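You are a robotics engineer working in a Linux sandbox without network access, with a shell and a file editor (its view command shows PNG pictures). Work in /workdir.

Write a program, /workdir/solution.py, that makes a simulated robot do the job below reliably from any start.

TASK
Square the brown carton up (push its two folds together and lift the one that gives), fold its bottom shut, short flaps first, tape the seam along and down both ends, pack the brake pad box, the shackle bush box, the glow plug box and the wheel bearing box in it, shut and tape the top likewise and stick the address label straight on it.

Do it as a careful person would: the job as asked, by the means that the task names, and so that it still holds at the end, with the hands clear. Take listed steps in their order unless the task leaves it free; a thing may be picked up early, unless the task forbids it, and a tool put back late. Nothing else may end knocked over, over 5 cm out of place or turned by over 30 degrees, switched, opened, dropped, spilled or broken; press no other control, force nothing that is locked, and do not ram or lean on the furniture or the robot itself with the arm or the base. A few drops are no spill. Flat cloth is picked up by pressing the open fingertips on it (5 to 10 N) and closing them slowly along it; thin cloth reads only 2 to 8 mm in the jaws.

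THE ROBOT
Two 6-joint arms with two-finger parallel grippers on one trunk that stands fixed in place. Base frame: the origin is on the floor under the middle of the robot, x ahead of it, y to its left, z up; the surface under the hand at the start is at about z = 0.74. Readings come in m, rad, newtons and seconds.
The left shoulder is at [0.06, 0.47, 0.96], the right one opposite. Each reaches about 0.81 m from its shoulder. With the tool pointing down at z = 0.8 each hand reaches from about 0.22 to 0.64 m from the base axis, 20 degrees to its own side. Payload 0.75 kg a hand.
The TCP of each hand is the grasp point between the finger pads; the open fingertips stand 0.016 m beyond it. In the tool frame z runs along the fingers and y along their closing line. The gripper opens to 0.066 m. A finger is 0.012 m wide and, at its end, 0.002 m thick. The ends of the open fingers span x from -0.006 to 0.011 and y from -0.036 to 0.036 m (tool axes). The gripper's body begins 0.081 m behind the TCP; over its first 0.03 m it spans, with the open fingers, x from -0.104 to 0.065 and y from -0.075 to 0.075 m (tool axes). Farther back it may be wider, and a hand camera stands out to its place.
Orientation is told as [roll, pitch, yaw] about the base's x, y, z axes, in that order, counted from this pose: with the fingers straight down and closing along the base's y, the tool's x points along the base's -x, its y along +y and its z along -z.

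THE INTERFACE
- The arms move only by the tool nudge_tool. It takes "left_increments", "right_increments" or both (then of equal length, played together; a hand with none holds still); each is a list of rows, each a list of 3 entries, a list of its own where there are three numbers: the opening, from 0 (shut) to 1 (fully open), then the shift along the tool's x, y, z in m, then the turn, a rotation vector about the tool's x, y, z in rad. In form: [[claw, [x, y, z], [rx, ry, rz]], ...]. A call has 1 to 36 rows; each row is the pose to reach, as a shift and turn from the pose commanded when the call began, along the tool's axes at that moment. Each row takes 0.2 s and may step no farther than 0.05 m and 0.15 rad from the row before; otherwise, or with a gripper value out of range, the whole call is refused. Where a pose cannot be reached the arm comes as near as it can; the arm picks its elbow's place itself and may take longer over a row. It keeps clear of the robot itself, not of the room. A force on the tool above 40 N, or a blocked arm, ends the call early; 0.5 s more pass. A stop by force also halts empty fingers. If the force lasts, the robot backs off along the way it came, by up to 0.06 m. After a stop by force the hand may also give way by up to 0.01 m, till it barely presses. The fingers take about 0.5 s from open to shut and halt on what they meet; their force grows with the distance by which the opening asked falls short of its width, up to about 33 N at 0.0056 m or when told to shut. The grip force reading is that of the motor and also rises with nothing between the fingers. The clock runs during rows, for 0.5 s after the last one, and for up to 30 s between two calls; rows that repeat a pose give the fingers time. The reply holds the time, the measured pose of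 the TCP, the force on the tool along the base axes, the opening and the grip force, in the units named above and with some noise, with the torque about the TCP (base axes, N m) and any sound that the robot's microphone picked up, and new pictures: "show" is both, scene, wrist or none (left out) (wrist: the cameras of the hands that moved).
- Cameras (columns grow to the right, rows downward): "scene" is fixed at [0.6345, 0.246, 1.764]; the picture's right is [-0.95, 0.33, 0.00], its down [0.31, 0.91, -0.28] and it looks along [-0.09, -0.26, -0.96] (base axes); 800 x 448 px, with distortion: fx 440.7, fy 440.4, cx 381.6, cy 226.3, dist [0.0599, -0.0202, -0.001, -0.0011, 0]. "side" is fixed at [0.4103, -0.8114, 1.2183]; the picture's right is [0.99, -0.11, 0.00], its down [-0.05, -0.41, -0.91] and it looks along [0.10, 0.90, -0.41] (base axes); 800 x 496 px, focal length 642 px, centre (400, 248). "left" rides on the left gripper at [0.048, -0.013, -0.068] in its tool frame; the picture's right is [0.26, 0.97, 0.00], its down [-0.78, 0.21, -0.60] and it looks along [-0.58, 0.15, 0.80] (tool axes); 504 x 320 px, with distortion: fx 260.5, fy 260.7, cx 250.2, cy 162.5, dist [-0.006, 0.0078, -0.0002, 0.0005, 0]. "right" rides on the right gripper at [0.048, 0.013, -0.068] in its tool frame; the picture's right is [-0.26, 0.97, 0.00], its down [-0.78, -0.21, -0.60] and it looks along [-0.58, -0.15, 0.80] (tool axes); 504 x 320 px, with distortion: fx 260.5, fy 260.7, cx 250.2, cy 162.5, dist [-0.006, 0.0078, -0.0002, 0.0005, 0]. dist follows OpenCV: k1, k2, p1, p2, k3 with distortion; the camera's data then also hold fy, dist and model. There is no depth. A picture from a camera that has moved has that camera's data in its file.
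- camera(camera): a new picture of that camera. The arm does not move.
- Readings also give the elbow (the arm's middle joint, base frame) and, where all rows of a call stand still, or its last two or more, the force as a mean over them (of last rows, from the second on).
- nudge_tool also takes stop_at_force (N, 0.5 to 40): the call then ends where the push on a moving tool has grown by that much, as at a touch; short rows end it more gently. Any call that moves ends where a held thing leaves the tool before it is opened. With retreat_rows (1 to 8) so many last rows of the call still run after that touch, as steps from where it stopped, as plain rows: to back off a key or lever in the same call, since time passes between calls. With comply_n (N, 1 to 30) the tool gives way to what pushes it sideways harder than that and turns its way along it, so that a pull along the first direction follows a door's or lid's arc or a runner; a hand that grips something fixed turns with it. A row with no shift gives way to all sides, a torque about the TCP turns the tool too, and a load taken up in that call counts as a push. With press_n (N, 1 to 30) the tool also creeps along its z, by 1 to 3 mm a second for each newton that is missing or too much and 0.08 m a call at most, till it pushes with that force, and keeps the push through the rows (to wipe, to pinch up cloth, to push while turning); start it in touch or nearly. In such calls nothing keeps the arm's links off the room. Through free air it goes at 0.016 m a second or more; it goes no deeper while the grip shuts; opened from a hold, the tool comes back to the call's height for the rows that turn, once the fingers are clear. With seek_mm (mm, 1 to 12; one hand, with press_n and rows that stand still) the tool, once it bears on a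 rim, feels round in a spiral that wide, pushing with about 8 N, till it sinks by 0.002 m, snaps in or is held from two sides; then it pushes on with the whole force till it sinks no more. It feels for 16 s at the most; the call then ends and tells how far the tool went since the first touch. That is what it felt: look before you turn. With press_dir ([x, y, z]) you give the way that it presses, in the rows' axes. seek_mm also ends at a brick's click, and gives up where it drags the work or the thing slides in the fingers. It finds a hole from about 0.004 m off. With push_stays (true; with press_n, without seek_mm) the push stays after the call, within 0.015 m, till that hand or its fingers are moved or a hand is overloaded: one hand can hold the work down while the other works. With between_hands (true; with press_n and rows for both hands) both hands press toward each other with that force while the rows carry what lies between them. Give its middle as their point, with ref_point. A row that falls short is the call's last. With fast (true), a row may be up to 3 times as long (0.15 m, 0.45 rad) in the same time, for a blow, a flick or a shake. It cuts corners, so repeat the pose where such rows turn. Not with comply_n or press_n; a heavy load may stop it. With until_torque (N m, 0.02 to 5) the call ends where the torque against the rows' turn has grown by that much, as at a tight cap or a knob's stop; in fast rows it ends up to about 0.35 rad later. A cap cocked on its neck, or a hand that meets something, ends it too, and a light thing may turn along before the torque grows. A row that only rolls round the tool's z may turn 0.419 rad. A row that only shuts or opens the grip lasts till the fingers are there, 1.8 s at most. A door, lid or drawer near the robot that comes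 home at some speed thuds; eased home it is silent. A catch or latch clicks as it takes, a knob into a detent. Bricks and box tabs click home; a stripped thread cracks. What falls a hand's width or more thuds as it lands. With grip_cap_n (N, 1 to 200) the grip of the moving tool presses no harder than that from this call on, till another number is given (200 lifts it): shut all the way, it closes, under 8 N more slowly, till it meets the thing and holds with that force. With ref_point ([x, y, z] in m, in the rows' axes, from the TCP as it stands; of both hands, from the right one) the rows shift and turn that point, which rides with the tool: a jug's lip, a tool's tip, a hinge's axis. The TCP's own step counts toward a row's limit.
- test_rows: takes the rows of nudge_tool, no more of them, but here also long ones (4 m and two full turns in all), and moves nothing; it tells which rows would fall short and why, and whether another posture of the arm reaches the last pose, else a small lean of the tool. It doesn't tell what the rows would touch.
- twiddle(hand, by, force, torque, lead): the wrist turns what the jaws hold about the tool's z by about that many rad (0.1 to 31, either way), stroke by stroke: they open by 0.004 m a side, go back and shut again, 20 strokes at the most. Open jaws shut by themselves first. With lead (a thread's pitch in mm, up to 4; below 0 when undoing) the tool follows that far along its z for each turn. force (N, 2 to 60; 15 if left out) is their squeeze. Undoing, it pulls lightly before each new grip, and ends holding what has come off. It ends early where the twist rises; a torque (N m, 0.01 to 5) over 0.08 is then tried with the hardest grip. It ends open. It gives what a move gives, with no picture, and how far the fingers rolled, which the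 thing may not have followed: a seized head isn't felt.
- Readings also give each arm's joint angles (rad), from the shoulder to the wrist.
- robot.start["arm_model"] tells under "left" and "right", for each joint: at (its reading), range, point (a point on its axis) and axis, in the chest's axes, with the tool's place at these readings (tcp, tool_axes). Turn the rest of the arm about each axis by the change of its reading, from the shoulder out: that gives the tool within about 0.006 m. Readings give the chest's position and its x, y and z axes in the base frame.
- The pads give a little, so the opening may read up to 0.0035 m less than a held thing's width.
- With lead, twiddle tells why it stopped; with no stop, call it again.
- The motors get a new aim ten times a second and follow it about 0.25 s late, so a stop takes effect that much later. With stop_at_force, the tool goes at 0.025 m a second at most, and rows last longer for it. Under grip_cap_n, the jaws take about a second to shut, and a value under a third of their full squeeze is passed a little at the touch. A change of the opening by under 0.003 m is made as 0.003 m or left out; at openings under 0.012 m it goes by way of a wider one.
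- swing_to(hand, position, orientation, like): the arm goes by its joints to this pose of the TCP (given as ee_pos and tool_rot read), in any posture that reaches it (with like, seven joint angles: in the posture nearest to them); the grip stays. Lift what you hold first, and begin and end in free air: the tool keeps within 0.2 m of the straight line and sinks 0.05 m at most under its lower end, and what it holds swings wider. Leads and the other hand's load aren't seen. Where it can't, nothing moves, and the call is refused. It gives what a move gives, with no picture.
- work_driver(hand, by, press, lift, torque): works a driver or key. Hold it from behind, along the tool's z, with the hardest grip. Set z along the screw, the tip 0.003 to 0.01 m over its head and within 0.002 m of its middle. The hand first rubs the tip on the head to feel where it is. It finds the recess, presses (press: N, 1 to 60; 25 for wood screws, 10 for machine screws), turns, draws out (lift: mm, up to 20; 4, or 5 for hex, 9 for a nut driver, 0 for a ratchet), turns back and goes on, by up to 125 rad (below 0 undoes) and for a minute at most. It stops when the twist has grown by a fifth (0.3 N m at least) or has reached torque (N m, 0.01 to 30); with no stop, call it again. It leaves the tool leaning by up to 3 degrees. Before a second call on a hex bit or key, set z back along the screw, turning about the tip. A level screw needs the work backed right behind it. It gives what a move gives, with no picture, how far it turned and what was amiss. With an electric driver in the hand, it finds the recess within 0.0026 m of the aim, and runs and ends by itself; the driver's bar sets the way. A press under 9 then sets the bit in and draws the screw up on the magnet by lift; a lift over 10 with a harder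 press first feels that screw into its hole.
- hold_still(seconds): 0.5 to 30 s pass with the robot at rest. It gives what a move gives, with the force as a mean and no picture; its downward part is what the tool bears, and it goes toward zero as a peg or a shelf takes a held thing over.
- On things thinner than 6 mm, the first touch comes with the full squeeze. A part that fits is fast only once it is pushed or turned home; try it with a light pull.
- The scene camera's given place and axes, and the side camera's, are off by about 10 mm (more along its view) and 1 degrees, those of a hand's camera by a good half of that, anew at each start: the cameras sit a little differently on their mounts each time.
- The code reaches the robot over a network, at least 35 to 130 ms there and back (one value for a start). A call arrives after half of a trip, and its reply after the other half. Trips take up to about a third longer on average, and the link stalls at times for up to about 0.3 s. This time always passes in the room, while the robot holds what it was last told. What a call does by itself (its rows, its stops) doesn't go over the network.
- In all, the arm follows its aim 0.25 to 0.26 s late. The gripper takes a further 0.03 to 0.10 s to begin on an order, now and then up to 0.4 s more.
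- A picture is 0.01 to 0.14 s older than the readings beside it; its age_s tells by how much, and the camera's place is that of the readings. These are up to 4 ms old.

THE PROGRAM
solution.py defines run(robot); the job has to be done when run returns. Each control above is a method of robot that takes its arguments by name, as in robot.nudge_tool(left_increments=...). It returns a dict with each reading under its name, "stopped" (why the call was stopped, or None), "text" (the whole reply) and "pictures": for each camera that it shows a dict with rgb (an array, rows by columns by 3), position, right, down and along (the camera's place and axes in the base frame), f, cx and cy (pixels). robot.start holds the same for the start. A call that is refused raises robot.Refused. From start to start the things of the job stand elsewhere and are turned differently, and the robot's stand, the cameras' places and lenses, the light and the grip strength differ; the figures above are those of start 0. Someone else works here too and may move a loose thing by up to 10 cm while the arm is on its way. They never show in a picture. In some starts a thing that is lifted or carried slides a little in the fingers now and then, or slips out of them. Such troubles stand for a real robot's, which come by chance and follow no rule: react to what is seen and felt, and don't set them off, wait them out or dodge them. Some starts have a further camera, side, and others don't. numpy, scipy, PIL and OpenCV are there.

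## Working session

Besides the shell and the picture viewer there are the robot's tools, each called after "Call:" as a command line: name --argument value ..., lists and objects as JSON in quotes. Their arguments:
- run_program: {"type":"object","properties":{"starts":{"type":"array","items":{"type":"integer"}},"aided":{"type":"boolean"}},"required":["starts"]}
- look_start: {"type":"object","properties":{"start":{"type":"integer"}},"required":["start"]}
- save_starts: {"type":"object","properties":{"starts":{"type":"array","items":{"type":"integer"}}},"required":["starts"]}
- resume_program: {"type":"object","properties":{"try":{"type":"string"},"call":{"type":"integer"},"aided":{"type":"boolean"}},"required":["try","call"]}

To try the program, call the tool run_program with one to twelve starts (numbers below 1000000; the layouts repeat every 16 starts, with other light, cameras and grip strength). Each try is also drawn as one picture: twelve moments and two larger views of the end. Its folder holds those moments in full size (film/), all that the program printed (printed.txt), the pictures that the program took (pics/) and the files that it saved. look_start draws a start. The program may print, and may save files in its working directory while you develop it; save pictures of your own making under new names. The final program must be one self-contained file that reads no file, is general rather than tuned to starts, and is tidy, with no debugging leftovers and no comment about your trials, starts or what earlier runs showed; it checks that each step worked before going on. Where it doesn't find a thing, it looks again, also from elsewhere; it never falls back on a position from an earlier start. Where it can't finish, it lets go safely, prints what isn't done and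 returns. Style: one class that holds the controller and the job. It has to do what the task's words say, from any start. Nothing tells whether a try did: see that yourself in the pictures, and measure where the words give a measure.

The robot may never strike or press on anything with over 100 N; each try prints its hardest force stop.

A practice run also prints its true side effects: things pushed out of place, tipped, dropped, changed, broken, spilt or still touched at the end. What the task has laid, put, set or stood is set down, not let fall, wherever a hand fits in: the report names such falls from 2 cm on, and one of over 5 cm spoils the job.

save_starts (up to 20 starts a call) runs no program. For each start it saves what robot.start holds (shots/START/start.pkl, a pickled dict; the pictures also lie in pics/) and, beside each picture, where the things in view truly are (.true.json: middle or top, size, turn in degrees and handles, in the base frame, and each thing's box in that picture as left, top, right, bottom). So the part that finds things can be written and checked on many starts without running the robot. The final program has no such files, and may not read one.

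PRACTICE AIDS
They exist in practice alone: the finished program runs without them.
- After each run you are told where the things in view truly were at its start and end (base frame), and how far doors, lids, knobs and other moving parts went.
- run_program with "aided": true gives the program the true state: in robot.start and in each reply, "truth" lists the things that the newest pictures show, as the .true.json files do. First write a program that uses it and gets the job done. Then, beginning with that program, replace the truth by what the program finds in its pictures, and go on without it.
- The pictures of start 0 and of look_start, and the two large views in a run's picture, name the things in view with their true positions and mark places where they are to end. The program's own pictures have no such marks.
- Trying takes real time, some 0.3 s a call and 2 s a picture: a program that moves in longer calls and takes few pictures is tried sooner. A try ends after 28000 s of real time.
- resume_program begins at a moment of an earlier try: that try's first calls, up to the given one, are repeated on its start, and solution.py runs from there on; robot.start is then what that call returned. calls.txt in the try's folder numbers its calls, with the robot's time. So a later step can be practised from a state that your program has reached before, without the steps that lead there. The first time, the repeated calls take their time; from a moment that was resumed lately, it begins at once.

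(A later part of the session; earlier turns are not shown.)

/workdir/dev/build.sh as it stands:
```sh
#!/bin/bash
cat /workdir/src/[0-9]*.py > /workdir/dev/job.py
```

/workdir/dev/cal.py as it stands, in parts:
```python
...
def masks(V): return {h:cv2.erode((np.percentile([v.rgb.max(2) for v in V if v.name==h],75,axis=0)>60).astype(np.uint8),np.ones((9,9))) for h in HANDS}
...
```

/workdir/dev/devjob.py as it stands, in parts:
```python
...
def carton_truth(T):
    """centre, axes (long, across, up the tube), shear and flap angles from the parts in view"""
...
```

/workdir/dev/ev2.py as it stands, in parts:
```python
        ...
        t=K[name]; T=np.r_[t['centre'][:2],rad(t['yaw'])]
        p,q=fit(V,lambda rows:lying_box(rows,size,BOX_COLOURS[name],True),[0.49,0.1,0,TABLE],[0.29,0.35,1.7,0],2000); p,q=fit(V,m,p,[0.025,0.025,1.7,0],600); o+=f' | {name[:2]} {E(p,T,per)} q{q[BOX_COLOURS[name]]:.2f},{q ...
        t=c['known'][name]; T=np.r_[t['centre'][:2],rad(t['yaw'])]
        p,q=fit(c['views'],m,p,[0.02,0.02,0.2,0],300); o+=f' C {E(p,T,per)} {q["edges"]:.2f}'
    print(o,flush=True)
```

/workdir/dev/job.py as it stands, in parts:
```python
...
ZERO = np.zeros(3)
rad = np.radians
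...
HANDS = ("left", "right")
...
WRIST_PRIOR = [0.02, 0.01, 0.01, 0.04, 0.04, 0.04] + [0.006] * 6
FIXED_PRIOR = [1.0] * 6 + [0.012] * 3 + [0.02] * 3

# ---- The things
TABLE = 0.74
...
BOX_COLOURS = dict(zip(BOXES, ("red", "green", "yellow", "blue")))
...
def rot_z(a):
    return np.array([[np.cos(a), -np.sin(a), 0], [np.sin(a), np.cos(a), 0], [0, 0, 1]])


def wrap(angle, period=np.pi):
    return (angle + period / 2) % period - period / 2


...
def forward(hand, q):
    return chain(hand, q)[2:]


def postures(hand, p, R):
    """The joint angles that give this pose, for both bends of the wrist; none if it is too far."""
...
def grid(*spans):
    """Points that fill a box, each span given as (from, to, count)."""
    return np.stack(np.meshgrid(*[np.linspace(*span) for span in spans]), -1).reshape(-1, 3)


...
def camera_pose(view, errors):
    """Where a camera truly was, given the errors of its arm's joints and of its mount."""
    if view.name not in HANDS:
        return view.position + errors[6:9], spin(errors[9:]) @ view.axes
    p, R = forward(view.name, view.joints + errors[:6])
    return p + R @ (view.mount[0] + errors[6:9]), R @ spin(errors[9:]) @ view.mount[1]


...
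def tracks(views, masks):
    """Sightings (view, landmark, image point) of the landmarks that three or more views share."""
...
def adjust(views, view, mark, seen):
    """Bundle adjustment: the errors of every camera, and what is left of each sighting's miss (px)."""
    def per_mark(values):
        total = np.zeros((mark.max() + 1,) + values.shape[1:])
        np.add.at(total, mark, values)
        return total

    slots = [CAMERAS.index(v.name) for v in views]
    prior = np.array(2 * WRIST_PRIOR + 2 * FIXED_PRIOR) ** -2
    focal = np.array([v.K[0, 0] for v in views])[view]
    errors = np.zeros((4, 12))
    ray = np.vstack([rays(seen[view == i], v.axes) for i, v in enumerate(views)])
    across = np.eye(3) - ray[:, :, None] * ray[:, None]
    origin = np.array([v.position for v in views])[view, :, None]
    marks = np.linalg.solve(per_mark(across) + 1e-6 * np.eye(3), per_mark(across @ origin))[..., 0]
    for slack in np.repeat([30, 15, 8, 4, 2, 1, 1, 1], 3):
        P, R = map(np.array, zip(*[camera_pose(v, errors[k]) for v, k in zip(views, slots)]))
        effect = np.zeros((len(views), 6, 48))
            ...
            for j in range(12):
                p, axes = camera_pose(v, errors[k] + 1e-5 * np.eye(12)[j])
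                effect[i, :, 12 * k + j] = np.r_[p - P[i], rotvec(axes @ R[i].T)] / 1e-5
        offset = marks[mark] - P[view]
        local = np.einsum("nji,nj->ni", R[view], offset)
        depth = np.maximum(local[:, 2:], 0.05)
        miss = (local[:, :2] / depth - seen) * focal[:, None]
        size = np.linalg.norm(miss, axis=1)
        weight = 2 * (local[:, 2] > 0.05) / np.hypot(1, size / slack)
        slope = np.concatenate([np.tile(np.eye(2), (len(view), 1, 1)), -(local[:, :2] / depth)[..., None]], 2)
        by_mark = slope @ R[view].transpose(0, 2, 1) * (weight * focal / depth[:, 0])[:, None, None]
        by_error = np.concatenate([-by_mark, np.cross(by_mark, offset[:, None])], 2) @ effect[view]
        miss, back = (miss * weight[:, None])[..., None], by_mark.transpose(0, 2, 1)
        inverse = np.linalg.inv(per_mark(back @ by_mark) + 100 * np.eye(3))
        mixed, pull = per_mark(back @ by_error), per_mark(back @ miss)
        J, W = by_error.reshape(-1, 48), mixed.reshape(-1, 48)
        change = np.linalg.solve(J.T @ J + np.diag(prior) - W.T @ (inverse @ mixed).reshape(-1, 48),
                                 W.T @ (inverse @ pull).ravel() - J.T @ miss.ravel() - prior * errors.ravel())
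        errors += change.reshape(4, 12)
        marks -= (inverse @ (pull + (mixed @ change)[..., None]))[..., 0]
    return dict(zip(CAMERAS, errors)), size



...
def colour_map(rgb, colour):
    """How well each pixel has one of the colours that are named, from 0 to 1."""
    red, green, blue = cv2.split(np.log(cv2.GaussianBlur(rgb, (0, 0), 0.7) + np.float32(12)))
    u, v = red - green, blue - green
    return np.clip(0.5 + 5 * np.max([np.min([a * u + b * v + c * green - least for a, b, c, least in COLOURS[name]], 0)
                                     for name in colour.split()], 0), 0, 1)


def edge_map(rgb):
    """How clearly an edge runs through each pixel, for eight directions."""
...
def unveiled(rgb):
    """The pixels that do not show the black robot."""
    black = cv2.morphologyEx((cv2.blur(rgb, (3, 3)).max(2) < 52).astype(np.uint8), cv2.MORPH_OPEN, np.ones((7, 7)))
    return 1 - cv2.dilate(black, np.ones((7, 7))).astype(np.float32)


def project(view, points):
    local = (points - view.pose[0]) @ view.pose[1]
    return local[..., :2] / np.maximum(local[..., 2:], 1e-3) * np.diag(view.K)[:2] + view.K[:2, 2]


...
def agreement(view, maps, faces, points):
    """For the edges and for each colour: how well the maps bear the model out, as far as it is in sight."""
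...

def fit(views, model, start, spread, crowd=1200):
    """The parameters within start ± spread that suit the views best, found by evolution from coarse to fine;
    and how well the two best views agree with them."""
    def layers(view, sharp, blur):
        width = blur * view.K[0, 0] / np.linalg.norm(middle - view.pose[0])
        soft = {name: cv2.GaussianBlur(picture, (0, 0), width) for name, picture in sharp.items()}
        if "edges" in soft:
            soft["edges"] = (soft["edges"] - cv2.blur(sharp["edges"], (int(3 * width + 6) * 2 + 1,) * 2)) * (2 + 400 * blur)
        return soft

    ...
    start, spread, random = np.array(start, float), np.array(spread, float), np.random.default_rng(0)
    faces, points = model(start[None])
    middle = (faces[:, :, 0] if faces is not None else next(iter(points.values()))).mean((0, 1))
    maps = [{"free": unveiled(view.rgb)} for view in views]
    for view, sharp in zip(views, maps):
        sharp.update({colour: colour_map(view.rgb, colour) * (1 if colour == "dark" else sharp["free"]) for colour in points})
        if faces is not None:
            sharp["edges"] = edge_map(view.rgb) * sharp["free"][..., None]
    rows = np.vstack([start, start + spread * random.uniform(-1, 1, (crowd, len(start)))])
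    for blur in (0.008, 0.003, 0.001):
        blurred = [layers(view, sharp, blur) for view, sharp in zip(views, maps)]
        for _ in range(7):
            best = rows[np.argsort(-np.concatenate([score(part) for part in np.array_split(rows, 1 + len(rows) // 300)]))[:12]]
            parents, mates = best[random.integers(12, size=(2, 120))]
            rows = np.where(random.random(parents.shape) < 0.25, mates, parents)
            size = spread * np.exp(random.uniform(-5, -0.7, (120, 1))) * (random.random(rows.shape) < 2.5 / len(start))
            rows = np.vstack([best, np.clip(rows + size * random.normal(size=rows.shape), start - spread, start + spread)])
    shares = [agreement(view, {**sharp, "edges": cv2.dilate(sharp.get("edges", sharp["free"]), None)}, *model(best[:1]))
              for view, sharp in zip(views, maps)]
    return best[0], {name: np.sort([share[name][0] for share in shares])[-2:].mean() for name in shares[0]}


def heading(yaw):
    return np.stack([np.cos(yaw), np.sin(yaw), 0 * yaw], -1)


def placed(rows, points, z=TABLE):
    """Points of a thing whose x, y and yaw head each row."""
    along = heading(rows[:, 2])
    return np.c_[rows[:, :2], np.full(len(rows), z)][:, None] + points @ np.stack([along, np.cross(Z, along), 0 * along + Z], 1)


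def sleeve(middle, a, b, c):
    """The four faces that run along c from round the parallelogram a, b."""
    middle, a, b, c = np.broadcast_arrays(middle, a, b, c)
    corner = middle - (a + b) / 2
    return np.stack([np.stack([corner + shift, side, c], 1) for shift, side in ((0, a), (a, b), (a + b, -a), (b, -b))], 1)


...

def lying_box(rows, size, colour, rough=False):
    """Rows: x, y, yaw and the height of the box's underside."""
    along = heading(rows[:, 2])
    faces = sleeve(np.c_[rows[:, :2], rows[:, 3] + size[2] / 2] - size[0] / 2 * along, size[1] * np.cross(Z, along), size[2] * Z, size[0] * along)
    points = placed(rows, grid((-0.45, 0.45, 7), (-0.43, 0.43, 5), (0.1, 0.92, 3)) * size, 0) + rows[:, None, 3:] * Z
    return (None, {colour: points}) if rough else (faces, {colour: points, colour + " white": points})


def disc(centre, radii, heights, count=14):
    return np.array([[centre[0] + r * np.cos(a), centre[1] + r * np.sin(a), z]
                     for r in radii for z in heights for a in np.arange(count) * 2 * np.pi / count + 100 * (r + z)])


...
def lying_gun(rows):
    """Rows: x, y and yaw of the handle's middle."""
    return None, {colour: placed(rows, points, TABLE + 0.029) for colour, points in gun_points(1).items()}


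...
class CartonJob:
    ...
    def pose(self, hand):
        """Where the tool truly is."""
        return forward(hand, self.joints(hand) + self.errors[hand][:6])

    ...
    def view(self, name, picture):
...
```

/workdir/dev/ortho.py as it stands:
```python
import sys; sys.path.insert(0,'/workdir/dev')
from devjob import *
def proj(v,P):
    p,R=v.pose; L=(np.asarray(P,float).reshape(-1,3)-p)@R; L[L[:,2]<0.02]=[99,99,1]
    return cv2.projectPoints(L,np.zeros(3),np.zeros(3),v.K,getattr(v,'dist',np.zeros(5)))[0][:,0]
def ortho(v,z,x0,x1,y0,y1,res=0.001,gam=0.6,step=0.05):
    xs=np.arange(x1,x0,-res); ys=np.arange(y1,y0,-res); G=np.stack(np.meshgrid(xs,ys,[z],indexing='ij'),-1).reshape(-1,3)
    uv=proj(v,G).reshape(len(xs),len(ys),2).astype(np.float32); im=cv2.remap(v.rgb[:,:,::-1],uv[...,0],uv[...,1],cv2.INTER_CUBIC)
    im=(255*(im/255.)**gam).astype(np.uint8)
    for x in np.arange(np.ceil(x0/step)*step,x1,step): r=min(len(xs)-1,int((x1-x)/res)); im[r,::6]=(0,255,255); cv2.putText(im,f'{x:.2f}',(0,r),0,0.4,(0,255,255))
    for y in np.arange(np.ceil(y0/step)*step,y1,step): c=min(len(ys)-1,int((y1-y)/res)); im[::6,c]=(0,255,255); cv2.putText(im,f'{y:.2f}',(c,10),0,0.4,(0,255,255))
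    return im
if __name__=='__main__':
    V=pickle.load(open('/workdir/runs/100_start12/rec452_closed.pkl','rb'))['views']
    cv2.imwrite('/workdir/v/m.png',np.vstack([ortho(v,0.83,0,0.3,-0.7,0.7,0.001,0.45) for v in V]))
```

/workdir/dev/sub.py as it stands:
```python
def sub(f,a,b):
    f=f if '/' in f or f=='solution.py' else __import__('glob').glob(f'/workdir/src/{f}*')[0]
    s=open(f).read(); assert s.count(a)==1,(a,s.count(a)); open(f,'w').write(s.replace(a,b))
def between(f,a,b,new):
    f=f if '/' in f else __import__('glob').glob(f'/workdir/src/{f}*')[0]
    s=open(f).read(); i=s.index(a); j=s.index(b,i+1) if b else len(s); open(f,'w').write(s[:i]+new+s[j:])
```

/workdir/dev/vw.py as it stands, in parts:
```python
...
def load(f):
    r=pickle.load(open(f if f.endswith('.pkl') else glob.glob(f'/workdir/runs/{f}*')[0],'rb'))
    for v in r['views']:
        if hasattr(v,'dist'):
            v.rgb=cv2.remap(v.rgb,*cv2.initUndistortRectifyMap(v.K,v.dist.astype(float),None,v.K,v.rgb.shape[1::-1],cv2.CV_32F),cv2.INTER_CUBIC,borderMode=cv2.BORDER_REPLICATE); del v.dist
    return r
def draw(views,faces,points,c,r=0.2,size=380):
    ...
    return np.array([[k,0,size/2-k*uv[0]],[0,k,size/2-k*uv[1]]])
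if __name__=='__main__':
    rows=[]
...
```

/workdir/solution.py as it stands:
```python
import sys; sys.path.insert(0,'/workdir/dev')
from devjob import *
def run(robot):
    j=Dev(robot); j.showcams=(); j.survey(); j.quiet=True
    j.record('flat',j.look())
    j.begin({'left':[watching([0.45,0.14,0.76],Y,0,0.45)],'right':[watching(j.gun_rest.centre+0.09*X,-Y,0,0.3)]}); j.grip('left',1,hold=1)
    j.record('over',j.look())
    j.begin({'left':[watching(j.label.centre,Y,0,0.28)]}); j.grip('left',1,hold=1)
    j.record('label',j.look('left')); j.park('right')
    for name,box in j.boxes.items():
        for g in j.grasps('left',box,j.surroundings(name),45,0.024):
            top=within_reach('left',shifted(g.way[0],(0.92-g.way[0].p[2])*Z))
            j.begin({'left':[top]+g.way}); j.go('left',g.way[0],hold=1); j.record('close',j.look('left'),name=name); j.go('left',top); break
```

View /workdir/v/m.png

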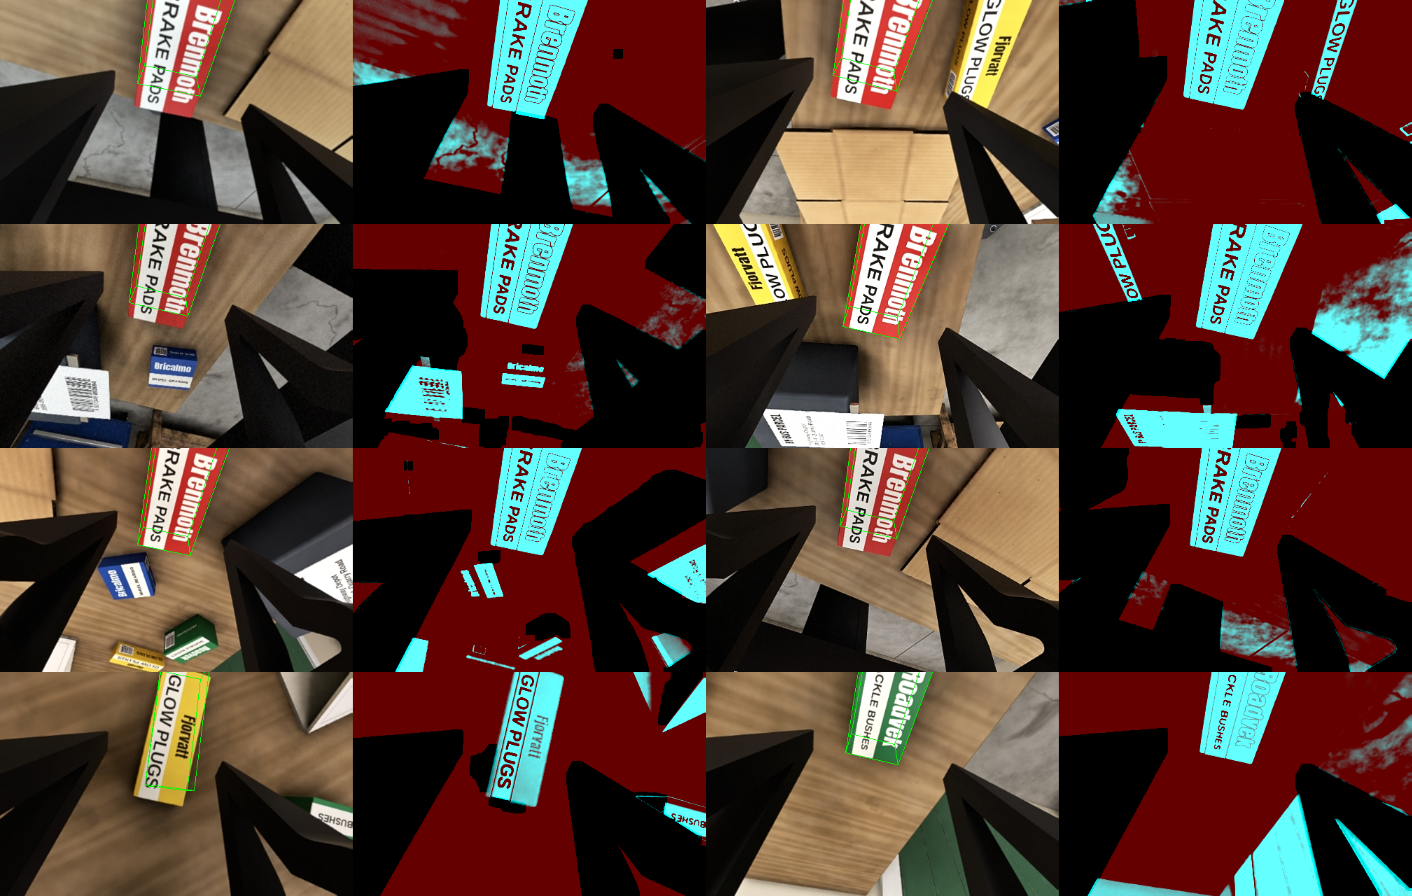

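```bash
cd /workdir && python3 - <<'E'
import sys; sys.path.insert(0,'dev')
from sub import *
sub('30','''    """The pixels that do not show the black robot."""
    black = cv2.morphologyEx((cv2.blur(rgb, (3, 3)).max(2) < 52).astype(np.uint8), cv2.MORPH_OPEN, np.ones((7, 7)))
    return 1 - cv2.dilate(black, np.ones((7, 7))).astype(np.float32)
''','''    """The pixels that do not show the black robot, which reaches in from the picture's border."""
    black = cv2.morphologyEx((cv2.blur(rgb, (3, 3)).max(2) < 52).astype(np.uint8), cv2.MORPH_OPEN, np.ones((7, 7)))
    regions = cv2.connectedComponents(np.pad(black, 1, constant_values=1))[1]
    return 1 - cv2.dilate(np.float32(regions == regions[0, 0])[1:-1, 1:-1], np.ones((7, 7)))
''')
between('30','def fit(views','    rows = np.vstack([start','''def feature_maps(view, colours, scale, outline):
    """What a view is matched by; the edges are the picture's own, or those round the colour `outline`."""
    maps, picture = {"free": unveiled(view.rgb)}, view.rgb
    for colour in colours:
        maps[colour] = colour_map(view.rgb, colour.removeprefix("no "))
        if colour == outline:
            maps[colour] = cv2.morphologyEx(maps[colour], cv2.MORPH_CLOSE, np.ones((int(0.003 * scale + 1) * 2 + 1,) * 2))
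            picture = 100 * cv2.merge([maps[colour]] * 3) + 80
        maps[colour] *= (-1 if colour.startswith("no ") else 1) * (1 if colour == "dark" else maps["free"])
    return {**maps, "edges": edge_map(picture) * maps["free"][..., None]}


def fit(views, model, start, spread, crowd=1200, outline=None):
    """The parameters within start ± spread that suit the views best, found by evolution from coarse to fine;
    and how well the two best views agree with them."""
    def soften(sharp, blur, scale):
        soft = {name: cv2.GaussianBlur(picture, (0, 0), blur * scale) for name, picture in sharp.items()}
        soft["edges"] -= cv2.blur(sharp["edges"], (int(3 * blur * scale + 6) * 2 + 1,) * 2)
        return {**soft, "edges": soft["edges"] * (2 + 400 * blur)}

    def score(rows):
        shape = model(rows)
        return sum(sum(agreement(view, soft, *shape).values()) for view, soft in zip(views, blurred))

    start, spread, random = np.array(start, float), np.array(spread, float), np.random.default_rng(0)
    faces, points = model(start[None])
    middle = (faces[:, :, 0] if faces is not None else next(iter(points.values()))).mean((0, 1))
    scales = [view.K[0, 0] / np.linalg.norm(middle - view.pose[0]) for view in views]
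    maps = [feature_maps(view, points, scale, outline) for view, scale in zip(views, scales)]
''')
sub('30','''[layers(view, sharp, blur) for view, sharp in zip(views, maps)]''','''[soften(sharp, blur, scale) for sharp, scale in zip(maps, scales)]''')
sub('30','''cv2.dilate(sharp.get("edges", sharp["free"]), None)''','''cv2.dilate(sharp["edges"], None)''')
between('30','def lying_box(','def disc(','''def colour_patch(rows, size, colour):
    """Rows: x and y of a box, whichever way it is turned."""
    centre = np.c_[rows, np.full(len(rows), TABLE + 0.7 * size[2])][:, None]
    return None, {colour: centre + disc(ZERO, (0.01, 0.022), [0], 8), "no " + colour: centre + disc(ZERO, [0.08], [0])}


def lying_box(rows, size, colour):
    """Rows: x, y, yaw and the height of the box's underside."""
    along = heading(rows[:, 2])
    end = np.c_[rows[:, :2], rows[:, 3] + size[2] / 2] - size[0] / 2 * along
    points = placed(rows, grid((-0.45, 0.45, 7), (-0.43, 0.43, 5), (0.1, 0.92, 3)) * size, 0) + rows[:, None, 3:] * Z
    return sleeve(end, size[1] * np.cross(Z, along), size[2] * Z, size[0] * along), {colour: points, colour + " white": points}


''')
sub('dev/ev2.py','''p,q=fit(V,lambda rows:lying_box(rows,size,BOX_COLOURS[name],True),[0.49,0.1,0,TABLE],[0.29,0.35,1.7,0],2000); p,q=fit(V,m,p,[0.025,0.025,1.7,0],600);''','''col=BOX_COLOURS[name]; p,q=fit(V,lambda rows:colour_patch(rows,size,col),[0.49,0.1],[0.29,0.35],2000); p,q=fit(V,m,[*p,0,TABLE],[0.04,0.04,1.7,0],1200,col+' white');''')
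sub('dev/ev2.py','''[0.02,0.02,0.2,0],300)''','''[0.02,0.02,0.2,0],300,col+' white')''')
E
bash dev/build.sh; python3 dev/ev2.py | cut -c1-220
```

```text
32 4 gun   3   3  0.6 q0.94 R   4   4 -1.1 | lab  -4   4 -0.7 q0.98 L  -5   4  0.5 | flat  -1   5  0.5 q0.90 2s
     | br  -4   3  0.1 q0.68,0.81 C  -2   3  0.9 1.00 | sh  -4   6  1.0 q0.59,0.67 C  -7   4  0.5 0.97 | gl  -3   3 -0.8 q0.50,0.80 C  -3   5 -0.1 0.97 | wh  -5   5 -0.6 q0.49,0.79 C  -3   5  0.3 0.86
33 4 gun   8  -4  0.7 q0.97 R   9  -7  2.6 | lab   6  -3  0.1 q0.96 L   7  -4 -0.4 | flat   5  -1  0.1 q0.91 2s
     | br   7  -3  0.0 q0.58,0.78 C   6  -2 -0.8 0.97 | sh   8  -4  1.5 q0.67,0.80 C  -6  -2 -0.4 0.75 | gl   8  -1 -0.1 q0.52,0.78 C   7  -4 -0.8 0.96 | wh   5  -3 -0.4 q0.56,0.79 C   7  -4 -0.6 0.65
34 4 gun  -1   4 -0.0 q0.95 R  -1   6 -1.9 | lab  -1  -2 -1.7 q0.99 L  -1  -2 -0.4 | flat   0   1  0.1 q0.91 2s
     | br  -0   0 -0.6 q0.74,0.88 C  -1  -1 -0.9 0.96 | sh  -1  -2 -0.4 q0.64,0.71 C  -0  -1 -0.7 0.97 | gl   0  -2  3.1 q0.52,0.79 C  20 -20 -0.4 0.53 | wh   1   0 -2.0 q0.65,0.83 C  -0  -1 -1.0 0.83
35 4 gun  -0  -1  1.4 q0.97 R   3  -1  2.6 | lab  -6   2 -0.3 q0.93 L  -4   1  0.2 | flat  -5   0  0.6 q0.84 2s
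     | br  -7  -9  1.7 q0.62,0.70 C  -4   1 -0.7 0.97 | sh  -5   1  0.3 q0.54,0.67 C  -6   1 -0.1 0.97 | gl  -5   1 -0.8 q0.55,0.80 C  -5   0 -0.1 0.96 | wh  -4   1 -1.6 q0.47,0.79 C  -5   1  0.1 0.95
36 4 gun  -2   0 -0.6 q0.94 R  -2   2 -1.3 | lab   2  -1 -0.5 q1.04 L   1  -2 -0.3 | flat   1  -1 -0.1 q0.90 2s
     | br   3  -1 -2.3 q0.65,0.90 C   4  -1 -0.7 0.92 | gl   2  -1 -2.6 q0.49,0.78 C   0  -0 -1.1 0.96 | wh   0  -1 -2.3 q0.46,0.79 C   1  -3 -1.0 0.91
37 4 gun   5   1  0.6 q0.96 R   8  -8  5.5 | lab  -0   1  0.9 q1.01 L   0   2  1.3 | flat   2   2  0.5 q0.91 2s
     | br   2  -3 -0.2 q0.70,0.81 C   2   1 -0.4 0.97 | sh   1   2 -0.2 q0.57,0.78 C   0   3  0.1 0.97 | gl   0   0  1.4 q0.53,0.79 C   2   3 -0.3 0.93 | wh   2   1 -0.6 q0.54,0.83 C   2   2 -0.1 0.89
38 4 gun   6  -2 -0.0 q0.96 R  10 -10  5.0 | lab   4  -0  0.4 q1.02 L   2  -0  1.1 | flat   2   1  0.4 q0.90 2s
     | br   3  -8 -1.9 q0.80,0.82 C   3  -2 -0.2 0.97 | sh   3  -1 -0.9 q0.64,0.76 C   3  -1  0.3 0.97 | gl   3   2  0.3 q0.53,0.79 C  -7  -9 -0.6 0.71 | wh   3  -1  0.6 q0.62,0.79 C   2  -0 -0.4 0.90
39 4 gun  -5   9 -2.8 q0.84 R  -6   1 -1.8 | lab  -4  -4  1.1 q0.98 L  -3  -0  0.6 | flat  -3   1 -0.0 q0.86 2s
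     | br  -1  -4  0.6 q0.68,0.86 C  -3   1  0.2 0.97 | sh  -3  -4 -0.4 q0.50,0.55 C  -3  -2 -0.1 0.77 | gl  -3  -4 -0.5 q0.49,0.73 C  -4  -0  0.4 0.72 | wh  -4 -10  5.3 q0.43,0.65 C  -5  -3 -2.2 0.76
40 4 gun   5  -2  0.2 q0.97 R   8  -1  1.0 | lab   4  -2  0.7 q0.96 L   4  -2 -0.9 | flat   2  -2  0.6 q0.89 2s
     | br  -2  -2  0.4 q0.63,0.74 C   5  -0 -0.9 0.97 | sh   3  -2  0.5 q0.62,0.84 C   4  -1  0.4 0.97 | gl   4  -3  2.3 q0.46,0.80 C   3  -1 -0.1 0.96 | wh   4   1 -2.7 q0.68,0.81 C   4  -1  0.7 0.74
41 4 gun  10   4  1.3 q0.97 R  11   2  2.8 | lab   2   4 -1.2 q0.99 L   1   1  0.3 | flat   5   3  0.4 q0.89 2s
     | br   2   2 -0.5 q0.58,0.85 C   4   2  0.1 0.96 | sh   2   2  1.4 q0.57,0.81 C   2   3  1.1 0.94 | gl  -0   2 -1.7 q0.55,0.81 C  -1   4 -1.9 0.84 | wh   3   4  1.8 q0.53,0.83 C   6   6  1.2 0.67
42 4 gun   2  -0  0.5 q0.92 R   6 -11  6.2 | lab  -2   0 -1.7 q0.95 L  -2  -2 -0.3 | flat  -2  -1  0.3 q0.86 2s
     | br  -3 -12  1.6 q0.74,0.68 C  -2  -0 -0.3 0.97 | sh  -1  -3  0.3 q0.60,0.83 C -13   7 -0.2 0.74 | gl   1  -3 -3.8 q0.51,0.77 C  -2  -4 -0.5 0.94 | wh  -0  -4  0.4 q0.46,0.64 C  -2  -3 -1.3 0.97
43 4 gun  -1   3 -2.0 q0.89 R  -1   1 -0.7 | lab   2  -2  0.0 q1.18 L   2  -1 -0.9 | flat  -0  -2  0.0 q0.88 2s
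     | br   2  -1 -1.2 q0.58,0.70 C   2  -2 -0.5 0.99 | sh   1  -3 -0.4 q0.63,0.81 C   2  -3  0.2 1.03 | gl   2  -3 -0.0 q0.45,0.81 C   2  -2 -2.0 0.88 | wh   2  -2  1.4 q0.55,0.86 C   1  -2 -1.0 0.96
44 4 gun   6  -1  0.7 q0.92 R   4   2 -0.2 | lab   5  -1 -0.0 q0.97 L   5  -1  0.2 | flat   6   1 -0.2 q0.84 2s
     | br   4   1 -0.0 q0.79,0.80 C   5   0 -0.6 0.97 | sh   7  -1  0.3 q0.65,0.73 C   5  -1 -0.2 0.79 | gl   6  -2  0.1 q0.54,0.80 C -29   3 12.5 0.12 | wh   6  -2  0.1 q0.49,0.80 C   5  -1 -1.3 0.98
45 4 gun   7   1  0.6 q0.98 R   8   1  1.5 | lab   0   3 -2.3 q1.00 L  -0   2 -0.1 | flat   2   3  0.9 q0.88 2s
     | br  -0  -4  2.0 q0.57,0.79 C   0   1  1.0 0.97 | sh  -1   3  2.5 q0.51,0.79 C  -1   4  0.1 0.97 | gl   2   2  3.1 q0.48,0.78 C   0   5 -0.2 0.90 | wh   2   2  0.3 q0.49,0.84 C   2   2  1.1 0.87
46 4 gun  -6  -1 -0.8 q0.91 R  -1  -5  1.9 | lab  -3  -3 -0.3 q0.98 L  -3  -2 -0.5 | flat  -4  -3 -0.2 q0.90 2s
     | br  -3  -2 -2.0 q0.40,0.83 C  -4  -1 -0.5 0.97 | sh  -2  -4 -0.4 q0.57,0.84 C  -2  -3 -0.7 0.97 | gl  -1  -5  1.8 q0.47,0.72 C   9  -6 -1.2 0.76 | wh  -4  -5 -0.5 q0.53,0.83 C  -3  -3 -0.2 0.94
47 4 gun  20   1  3.9 q0.90 R  18   1  2.9 | lab   2   3  2.6 q0.97 L   2   1  0.9 | flat   9   6  0.7 q0.90 2s
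     | br   5  -3  1.5 q0.76,0.66 C   6   2  0.5 0.97 | sh   4   7  1.4 q0.56,0.76 C   4   6 -0.5 0.89 | gl   7  10 -1.8 q0.51,0.82 C   7   7  0.8 0.96 | wh   6   5  1.1 q0.54,0.85 C   6   5  1.4 0.77
```

```bash
cd /workdir && cat > dev/t.py <<'E'
import sys,time; sys.path.insert(0,'/workdir/dev')
from vw import *
for n in range(32,48):
    r=load(glob.glob(f'runs/12*start{n}/rec*survey*')[0]); V=r['views']; masks={}
    for h in HANDS:
        fingers = np.percentile([v.rgb.max(2) for v in V if v.name == h], 75, axis=0) < 60
        masks[h] = cv2.erode((~fingers).astype(np.uint8), np.ones((9, 9)))
    t=time.time(); tr=tracks(V,masks); pickle.dump(tr,open(f'/tmp/tr{n}.pkl','wb')); E,m=adjust(V,*tr)
    print(n,len(m),'%.2f %.2f'%(np.median(m),np.mean(m<2)),*[f'{np.round(E[h][:6]*1e3).astype(int)} {np.round(E[h][6:]*1e3).astype(int)}' for h in HANDS],[int(sum(V[i].name==c for i in tr[0])) for c in CAMERAS],'%.0fs'%(time.time()-t))
E
python3 dev/t.py
```

```text
32 4570 0.34 0.93 [  2   2   5 -29  17  23] [ 0 -2  7 10 -1  0] [ 22   3   1 -39 -17  21] [ 0  9  1 -3  1  0] [2665, 1565, 217, 123] 8s
33 5008 0.38 0.91 [ -8  -9   6  41 -40 -35] [-1 -1  4 -4 -6  1] [ 11   0  -2 -47  -5  10] [-2  0 -5  3 -3 -1] [2739, 1996, 179, 94] 8s
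34 5003 0.43 0.91 [-18  -1  -3  57   6 -11] [  0   8   0  12 -12   0] [-28   0  -2  64  25 -50] [11  6 -4  7 -6 -2] [2937, 1797, 164, 105] 7s
35 5353 0.33 0.92 [ 13   1  -1 -46  28 -31] [-4  0  6 -8 -9  2] [  7  -5   3 -10  10  -6] [ 3  1 -3  1  2 -1] [2821, 2202, 204, 126] 7s
36 4346 0.37 0.92 [ 10   4  -2 -13 -18  26] [ 4 -3 -7 -2  0 -1] [-26  -4   6  50  13 -12] [ 0 -7  0 -5 -7 -1] [1817, 2289, 140, 100] 8s
37 4644 0.36 0.92 [  7   4   4 -36 -13  12] [-5  5 -4 -7 -3 -1] [ -9   1   3  36 -19  35] [ 5  5 -8  5  2  0] [1884, 2460, 182, 118] 8s
38 5092 0.36 0.93 [ -3  -2  -1  13 -11  25] [-1  1 -4 -2 -2  0] [ 11   2  -2 -30 -14  -1] [ 3  0 -5  4  3  2] [2656, 2166, 210, 60] 6s
39 4095 0.41 0.91 [-12  11  -1  46   4  38] [-2 -2  2 -8  8 -1] [-29   9   4  60  18 -42] [ 3 -3  0  5 -1 -1] [1981, 1819, 189, 106] 8s
40 4525 0.36 0.91 [  6  -3   1 -12 -18 -49] [ 1  2  3 14 -9  1] [  7   1  -7 -24  -8  90] [-5  1  2 -6 -4  2] [2273, 1951, 223, 78] 8s
41 4982 0.36 0.91 [-18  -9   4  24  12 -14] [-1  1 12  0 -1  1] [  9  -4   0  -6 -29 -21] [1 5 1 5 3 0] [3022, 1743, 145, 72] 7s
42 4125 0.34 0.92 [ 11   3  -8 -20  15   6] [ 3  1  5  8 -8 -1] [  4  -1  -1 -23  15  17] [ 0 -8 -1  3  0  0] [1983, 1764, 204, 174] 6s
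43 4980 0.40 0.93 [  4   1   2   4 -22 -38] [ -1  -3  -8 -10   2   1] [-25  -4   2  54  16  14] [-5  0 12 -7 -4  3] [2281, 2497, 142, 60] 7s
44 4637 0.38 0.91 [ -1   3  -8  10 -17  14] [-2  1 -2  2 -4  0] [-26 -11  11  60 -18  25] [ 2  6 -3  3 -7  0] [2326, 1990, 254, 67] 6s
45 5926 0.32 0.93 [-5  5 -3 -1  1 -1] [  4   0 -12  -4   5   1] [-14   6 -10  57  -9   5] [-2  4 -3  3  7  1] [2969, 2562, 177, 218] 7s
46 3665 0.41 0.91 [ 21   0   0 -38   0 -20] [  3   4  -9  -4 -11   0] [-3 -2  1 -7 32 16] [-4 -7  8 -5  7  2] [1977, 1407, 183, 98] 7s
47 4366 0.40 0.91 [-33  -2  -5  49  17   6] [ 4 -3 -2 -1 -3  0] [ 17   4  -7 -10 -53  15] [ 1  1 -6 -3 -5 -1] [2239, 1843, 151, 133] 8s
```

```bash
cd /workdir && cat > dev/t.py <<'E'
import sys,time; sys.path.insert(0,'/workdir/dev')
from vw import *
flat={32:(-1,5),33:(5,-1),34:(0,1),35:(-5,0),36:(1,-1),37:(2,2),38:(2,1),39:(-3,1),40:(2,-2),41:(5,3),42:(-2,-1),43:(0,-2),44:(6,1),45:(2,3),46:(-4,-3),47:(9,6)}
for n in range(32,48):
    r=load(glob.glob(f'runs/12*start{n}/rec*survey*')[0]); V=r['views']; E=r['errors']; o=''
    for h in HANDS:
        q0=[v for v in V if v.name==h][0].joints
        for q in (q0,postures(h,np.array([0.42,0.1*SIDE[h],0.8]),DOWN)[0],postures(h,np.array([0.42,0.4*SIDE[h],0.8]),DOWN)[0]):
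            o+=' %3.0f %3.0f %3.0f ;'%tuple(1e3*(forward(h,q+E[h][:6])[0]-forward(h,q)[0]))
        o+=' |'
    print(n,o,flat[n])
E
python3 dev/t.py
```

```text
32    1   6  -2 ;  -1   7  -2 ;  -5   5  -2 ; |  -0   4  -2 ;  -2   5  -2 ;   2   3  -1 ; | (-1, 5)
33   -1  -8   3 ;   3  -8   3 ;   7  -4   2 ; |   5  -2   1 ;   3  -1   1 ;   3  -2   1 ; | (5, -1)
34   -4  -2   2 ;  -0  -1   2 ;   0  -1   1 ; |  -4  -3   1 ;  -1  -5   1 ;  -3  -2   1 ; | (0, 1)
35   -4   5   0 ;  -3   5   0 ;  -5   3   0 ; |  -3  -2   2 ;  -3  -0   2 ;  -3   1   1 ; | (-5, 0)
36    1  -4  -2 ;   0  -4  -2 ;   3  -2  -1 ; |  -4  -1  -0 ;   0  -6   1 ;  -4  -3   0 ; | (1, -1)
37    5   1  -3 ;   2   1  -3 ;   1   2  -2 ; |  -0   4  -1 ;   1   3  -1 ;   2   2  -1 ; | (2, 2)
38    1  -2   1 ;   2  -2   1 ;   3  -1   1 ; |   3   2  -0 ;   2   2  -0 ;   3   0  -0 ; | (2, 1)
39   -1  -5  -3 ;  -3  -0  -5 ;  -2  -2  -4 ; |   1  -5  -5 ;  -1  -7  -5 ;  -6  -3  -4 ; | (-3, 1)
40    3  -2   1 ;   2  -3   1 ;   3  -1   1 ; |   4   2   2 ;   3   2   1 ;   5   0   1 ; | (2, -2)
41    0   5   3 ;   2   5   3 ;  -2   4   2 ; |   2   6   2 ;   2   7   2 ;   6   4   2 ; | (5, 3)
42   -0  -1   1 ;  -2  -1   1 ;  -0  -1   1 ; |   1  -4   1 ;  -0  -3   1 ;  -2  -2   1 ; | (-2, -1)
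43    0  -5  -1 ;   0  -4  -1 ;   3  -3  -1 ; |  -3  -2   1 ;   0  -4   2 ;  -3  -2   1 ; | (0, -2)
44    4  -4   1 ;   3  -5   1 ;   6  -2   1 ; |   1   1   2 ;   3  -0   3 ;   1  -1   2 ; | (6, 1)
45    2   1  -1 ;   2   2  -2 ;   0   2  -1 ; |  -1   6   1 ;   1   5  -0 ;   5   3   0 ; | (2, 3)
46   -0  -1   0 ;  -3  -3   0 ;  -0  -2   0 ; |  -2  -7   1 ;  -3  -7   1 ;  -6  -3   1 ; | (-4, -3)
47    2   5   2 ;   5   7   2 ;   0   5   2 ; |   3  13   0 ;   4  14   0 ;  12   7   0 ; | (9, 6)
```

```bash
cd /workdir && python3 - <<'E'
import sys; sys.path.insert(0,'dev')
from sub import *
sub('20','''    prior = np.array(2 * WRIST_PRIOR + 2 * FIXED_PRIOR) ** -2
''','''    prior = np.diag(np.array(2 * WRIST_PRIOR + 2 * FIXED_PRIOR) ** -2)
    for k, hand in enumerate(HANDS):
        q = views[slots.index(k)].joints
        J = np.array([forward(hand, q + 1e-5 * e)[0] - forward(hand, q)[0] for e in np.eye(6)]) / 1e-5 / TOOL_PRIOR
        prior[12 * k:12 * k + 6, 12 * k:12 * k + 6] += J @ J.T
''')
sub('20','J.T @ J + np.diag(prior) -','J.T @ J + prior -')
sub('20','prior * errors.ravel()','prior @ errors.ravel()')
sub('00','''FIXED_PRIOR = [1.0] * 6 + [0.012] * 3 + [0.02] * 3
''','''FIXED_PRIOR = [1.0] * 6 + [0.012] * 3 + [0.02] * 3
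TOOL_PRIOR = 0.001  # and of the tool's place
''')
E
bash dev/build.sh; cat > dev/t.py <<'E'
import sys,time; sys.path.insert(0,'/workdir/dev')
from vw import *
import job
def tips(V,h):
    m=np.percentile([cv2.blur(v.rgb,(3,3)).max(2) for v in V if v.name==h],80,axis=0)<62; out=[]
    for s in (-1,1):
        ys,xs=np.nonzero(m&((np.arange(504)<250)==(s<0))[None]&(np.arange(320)>60)[:,None]); i=np.argmax(-s*xs-0.8*ys); out.append((xs[i],ys[i]))
    return np.array(out)
D={}
for n in range(32,48):
    R=lambda k:[load(f) for f in sorted(glob.glob(f'/workdir/runs/12[34]_start{n}/rec*{k}*'))]
    D[n]=R('survey')[0]['views'],R('over')[0],R('label')[0],R('close')[0],R('flat')[0]
for sig in (1,0.003,0.001,0.0004):
    job.TOOL_PRIOR=sig; A=[]; F=[]
    for n,(S,r,l,c,f) in D.items():
        E,m=adjust(S,*pickle.load(open(f'/tmp/tr{n}.pkl','rb')))
        for x in (r,l,c,f):
            for v in x['views']: v.pose=camera_pose(v,E[v.name])
        K=r['known']; T=np.r_[K['red tape gun']['handles'][0][:2],rad(2)]; a=[fit(r['views'],lying_gun,T,[.03,.03,.1],200)[0]-T]
        T=np.r_[K['address label']['centre'][:2],rad(K['address label']['yaw']+90)]; a.append(fit(l['views'],lying_label,T,[.02,.02,.1],200)[0]-T)
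        k=carton_truth(K); e=k.R[:,0]; yaw=wrap(np.arctan2(e[1],e[0])-np.pi/2); T=np.r_[(k.centre+0.075*np.cos(rad(k.shear))*rot_z(yaw)@Y)[:2],yaw,rad(2)]
        for vs in (f['views'][:1],f['views'][1:2]): a.append((fit(vs,lying_carton,T,[.02,.02,.1,0],200)[0]-T)[:3])
        A.append(np.ravel(a)*1e3); o=[]
        for h in HANDS:
            v=[v for v in S if v.name==h][0]; v.pose=camera_pose(v,E[h]); p,Rr=forward(h,v.joints+E[h][:6]); P=p+np.array([[0.0095,-0.033,0.016],[0.0095,0.033,0.016]])@Rr.T
            o+=list(((project(v,P)-tips(S,h))*0.095/260*1e3).ravel())
        F.append(o)
    print(sig,'mean',np.mean(A,0).round(1),'\n   std',np.std(A,0).round(1),'\n   max',np.abs(A-np.mean(A,0)).max(0).round(0),'L-R',np.std(np.array(A)[:,6:8]-np.array(A)[:,9:11],0).round(1),'\n  tips',np.median(F,0).round(1),(1.48*np.median(np.abs(F-np.median(F,0)),0)).round(1),flush=True)
E
python3 dev/t.py
```

```text
1 mean [ 3.2  1.2  2.1  0.5 -0.4 -1.7  1.  -3.   0.2  1.3  1.7  5.5] 
   std [ 6.2  2.8 25.4  3.2  2.  12.2  3.8  3.7  7.3  3.4  2.9  9. ] 
   max [17.  6. 65.  6.  4. 24.  9.  6. 17.  7.  7. 22.] L-R [1. 4.] 
  tips [ 0.8 -1.6  0.4 -2.  -0.7 -2.  -1.  -1.7] [0.2 0.4 0.4 0.4 1.1 0.6 1.3 0.9]
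0.003 mean [ 3.4  0.9  4.9  0.4 -0.5  2.1  0.9 -2.9  0.9  1.1  1.9  5.6] 
   std [ 6.1  2.1 20.3  3.3  2.  14.8  3.8  3.6  7.2  3.5  2.9  8.3] 
   max [16.  5. 61.  6.  4. 35.  9.  6. 15.  7.  7. 18.] L-R [1.1 4.1] 
  tips [ 0.8 -1.6  0.4 -2.  -0.7 -2.  -1.  -1.7] [0.2 0.4 0.4 0.4 1.1 0.6 1.3 0.9]
0.001 mean [ 3.1  0.9  3.3  0.4 -0.4  1.8  1.  -2.8  0.3  1.1  2.   6.2] 
   std [ 6.   2.5 20.6  3.2  2.  11.   3.8  3.6  7.5  3.5  3.   8.7] 
   max [17.  5. 64.  6.  4. 19.  9.  7. 16.  7.  7. 18.] L-R [1.  3.9] 
  tips [ 0.8 -1.6  0.4 -2.  -0.7 -2.  -1.  -1.7] [0.2 0.4 0.4 0.4 1.1 0.6 1.3 0.9]
0.0004 mean [ 3.1  1.1  1.8  0.5 -0.4  3.4  0.9 -2.9  1.9  1.3  1.8  4.8] 
   std [ 6.   2.8 25.   3.1  1.8 12.5  3.6  3.4  7.2  3.5  2.5  7.5] 
   max [16.  5. 66.  6.  3. 20.  9.  5. 14.  8.  5. 16.] L-R [1.  3.6] 
  tips [ 0.8 -1.6  0.4 -2.  -0.7 -2.  -1.  -1.7] [0.2 0.4 0.4 0.4 1.1 0.5 1.2 0.9]
```

```bash
cd /workdir && cat > dev/t.py <<'E'
import sys; sys.path.insert(0,'/workdir/dev')
from vw import *
ims=[]
for n in (47,41):
    r=load(glob.glob(f'runs/*start{n}/rec*over*')[0]); t=r['known']['red tape gun']; hp=np.array(t['handles'][0]); print(t,'red tape gun' in r['truth'])
    p,q=fit(r['views'],lying_gun,[0.38,-0.45,0],[0.15,0.2,0.5],3000); print(p-[*hp[:2],rad(2)],q)
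    ims.append(draw(r['views'],*lying_gun(p[None]),hp+0.09*X,0.17))
    S=load(glob.glob(f'runs/*start{n}/rec*survey*')[0])['views']
    for v in S:
        p,q=fit([v],lying_gun,[*hp[:2],0],[0.03,0.03,0.1],200)
        if q['red']>0.8 and q['orange']>0.8: print(v.name,((p-[*hp[:2],rad(2)])*1e3).round(),end='; ')
    print()
cv2.imwrite('/workdir/v/m.png',np.vstack(ims))
E
python3 dev/t.py
```

```text
{'name': 'red tape gun', 'centre': [0.409, -0.481, 0.769], 'size': [0.307, 0.125, 0.058], 'yaw': 2.0, 'tilt': 0, 'foot_top_z': [0.74, 0.798], 'handles': [[0.316, -0.502, 0.769]]} True
[0.02  0.001 0.067] {'red': np.float64(0.9032773971557617), 'orange': np.float64(0.9967974778140478), 'dark': np.float32(0.4197732)}
scene [18.  5. 18.]; right [ 15.  11. -46.]; side [20.  1. 65.]; right [16.  3. 15.]; right [14.  8.  2.]; 
{'name': 'red tape gun', 'centre': [0.459, -0.481, 0.769], 'size': [0.307, 0.125, 0.058], 'yaw': 2.0, 'tilt': 0, 'foot_top_z': [0.74, 0.798], 'handles': [[0.366, -0.502, 0.769]]} True
[0.01  0.004 0.023] {'red': np.float64(0.9657141864299774), 'orange': np.float64(0.9496030211448669), 'dark': np.float32(0.60118526)}
side [11.  3. 28.]; right [ 9.  1. 41.]; right [ 7.  3. 16.]; left [10.  3.  1.]; 
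```

View /workdir/v/m.png

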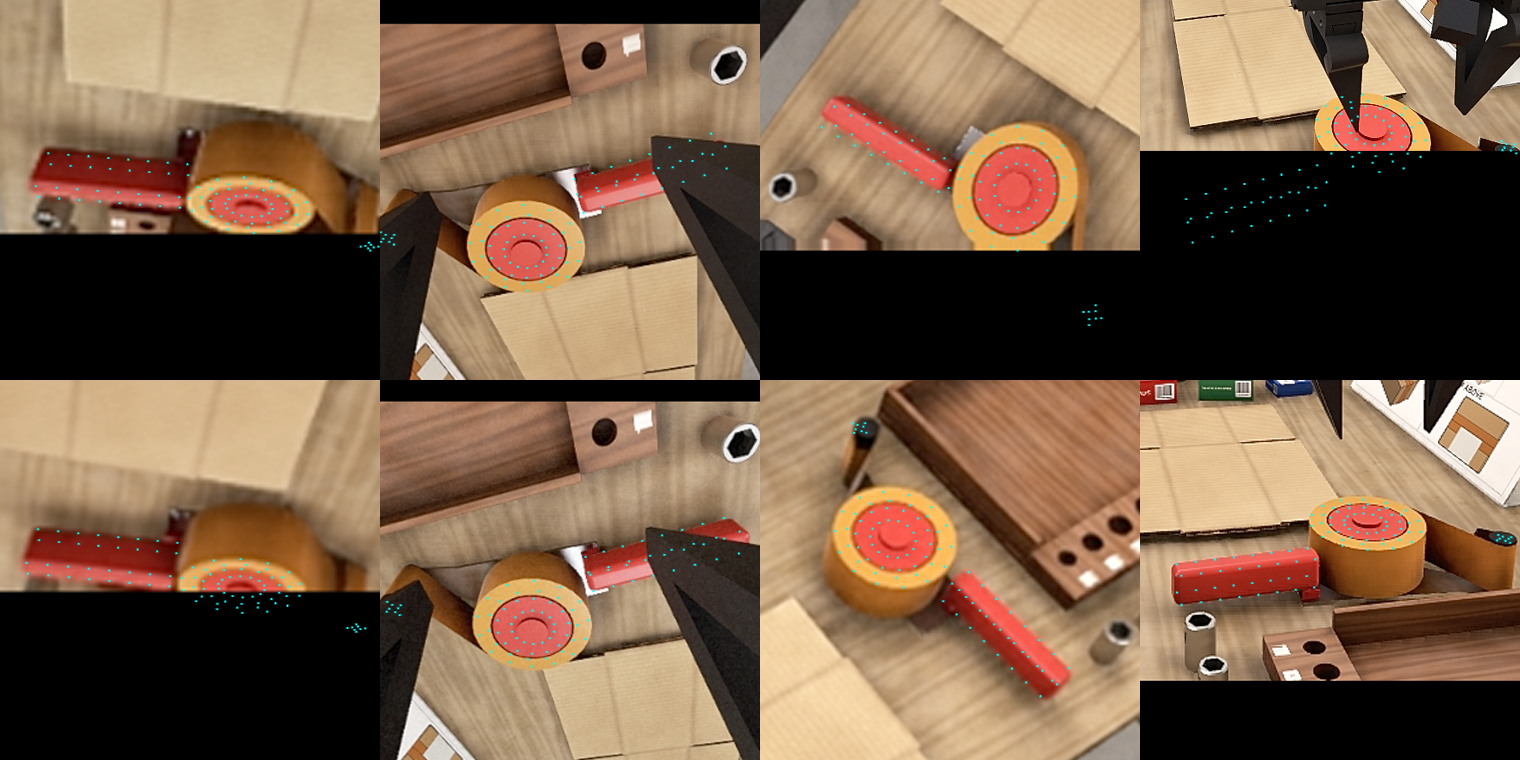

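```bash
cd /workdir && cat > dev/calx.py <<'E'
import sys,time; sys.path.insert(0,'/workdir/dev')
from vw import *
import job,inspect
D={}
for n in range(32,48):
    R=lambda k:[load(f) for f in sorted(glob.glob(f'/workdir/runs/12[34]_start{n}/rec*{k}*'))]
    D[n]=R('survey')[0]['views'],R('over')[0],R('label')[0],R('close')[0],R('flat')[0]
def evaluate(tag,adjust,camera_pose=camera_pose):
    A=[];M=[]
    for n,(S,r,l,c,f) in D.items():
        E,m=adjust(S,*pickle.load(open(f'/tmp/tr{n}.pkl','rb'))); M.append(np.minimum(m,1.5).mean())
        for x in (r,l,c,f):
            for v in x['views']: v.pose=camera_pose(v,E[v.name])
        K=r['known']; T=np.r_[K['red tape gun']['handles'][0][:2],rad(2)]; a=[(fit(r['views'],lying_gun,T,[.03,.03,.02],100)[0]-T)[:2]]
        T=np.r_[K['address label']['centre'][:2],rad(K['address label']['yaw']+90)]; a.append((fit(l['views'],lying_label,T,[.02,.02,.1],100)[0]-T)[:2])
        k=carton_truth(K); e=k.R[:,0]; yaw=wrap(np.arctan2(e[1],e[0])-np.pi/2); T=np.r_[(k.centre+0.075*np.cos(rad(k.shear))*rot_z(yaw)@Y)[:2],yaw,rad(2)]
        for vs in (f['views'][:1],f['views'][1:2]): a.append((fit(vs,lying_carton,T,[.02,.02,.1,0],100)[0]-T)[:2])
        A.append(np.ravel(a)*1e3)
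    print(tag,'miss %.4f'%np.mean(M),'mean',np.mean(A,0).round(1),'std',np.std(A,0).round(1),'max',np.abs(A).max(0).round(0),'L-R',np.std(np.array(A)[:,4:6]-np.array(A)[:,6:8],0).round(1),flush=True)
def variant(*pairs):
    s=inspect.getsource(job.adjust)
    for a,b in pairs: assert a in s,a; s=s.replace(a,b)
    g=dict(vars(job)); exec(s,g); return g
if __name__=='__main__':
    for w,sig in ((0.3,0.003),(0.1,0.003),(0.03,0.003)):
        g=variant(('weight = 2 *',f'weight = {w} *'),('+ 100 * np.eye(3)',f'+ {25*w*w} * np.eye(3)')); g['TOOL_PRIOR']=sig; evaluate(f'{w} {sig}',g['adjust'])
E
python3 dev/calx.py
```

```text
0.3 0.003 miss 0.5300 mean [ 2.9  0.7  0.4 -0.3  1.  -3.   1.1  2.1] std [5.4 2.5 3.2 1.8 3.9 3.7 3.4 3. ] max [16.  5.  7.  4. 10.  9.  8.  8.] L-R [1.1 3.7]
0.1 0.003 miss 0.6010 mean [ 2.5  0.3  0.3 -0.5  0.8 -2.9  0.9  1.7] std [4.1 2.9 2.9 1.4 3.2 3.  2.9 2.3] max [10.  6.  7.  3.  7.  9.  6.  5.] L-R [1.1 3.2]
0.03 0.003 miss 0.9946 mean [ 1.3 -0.2 -0.2 -0.2  0.2 -1.   0.2  1. ] std [3.7 4.7 1.5 2.4 3.3 5.7 6.6 8.8] max [ 6.  8.  4.  5.  9. 13. 16. 19.] L-R [ 6.7 11.5]
```

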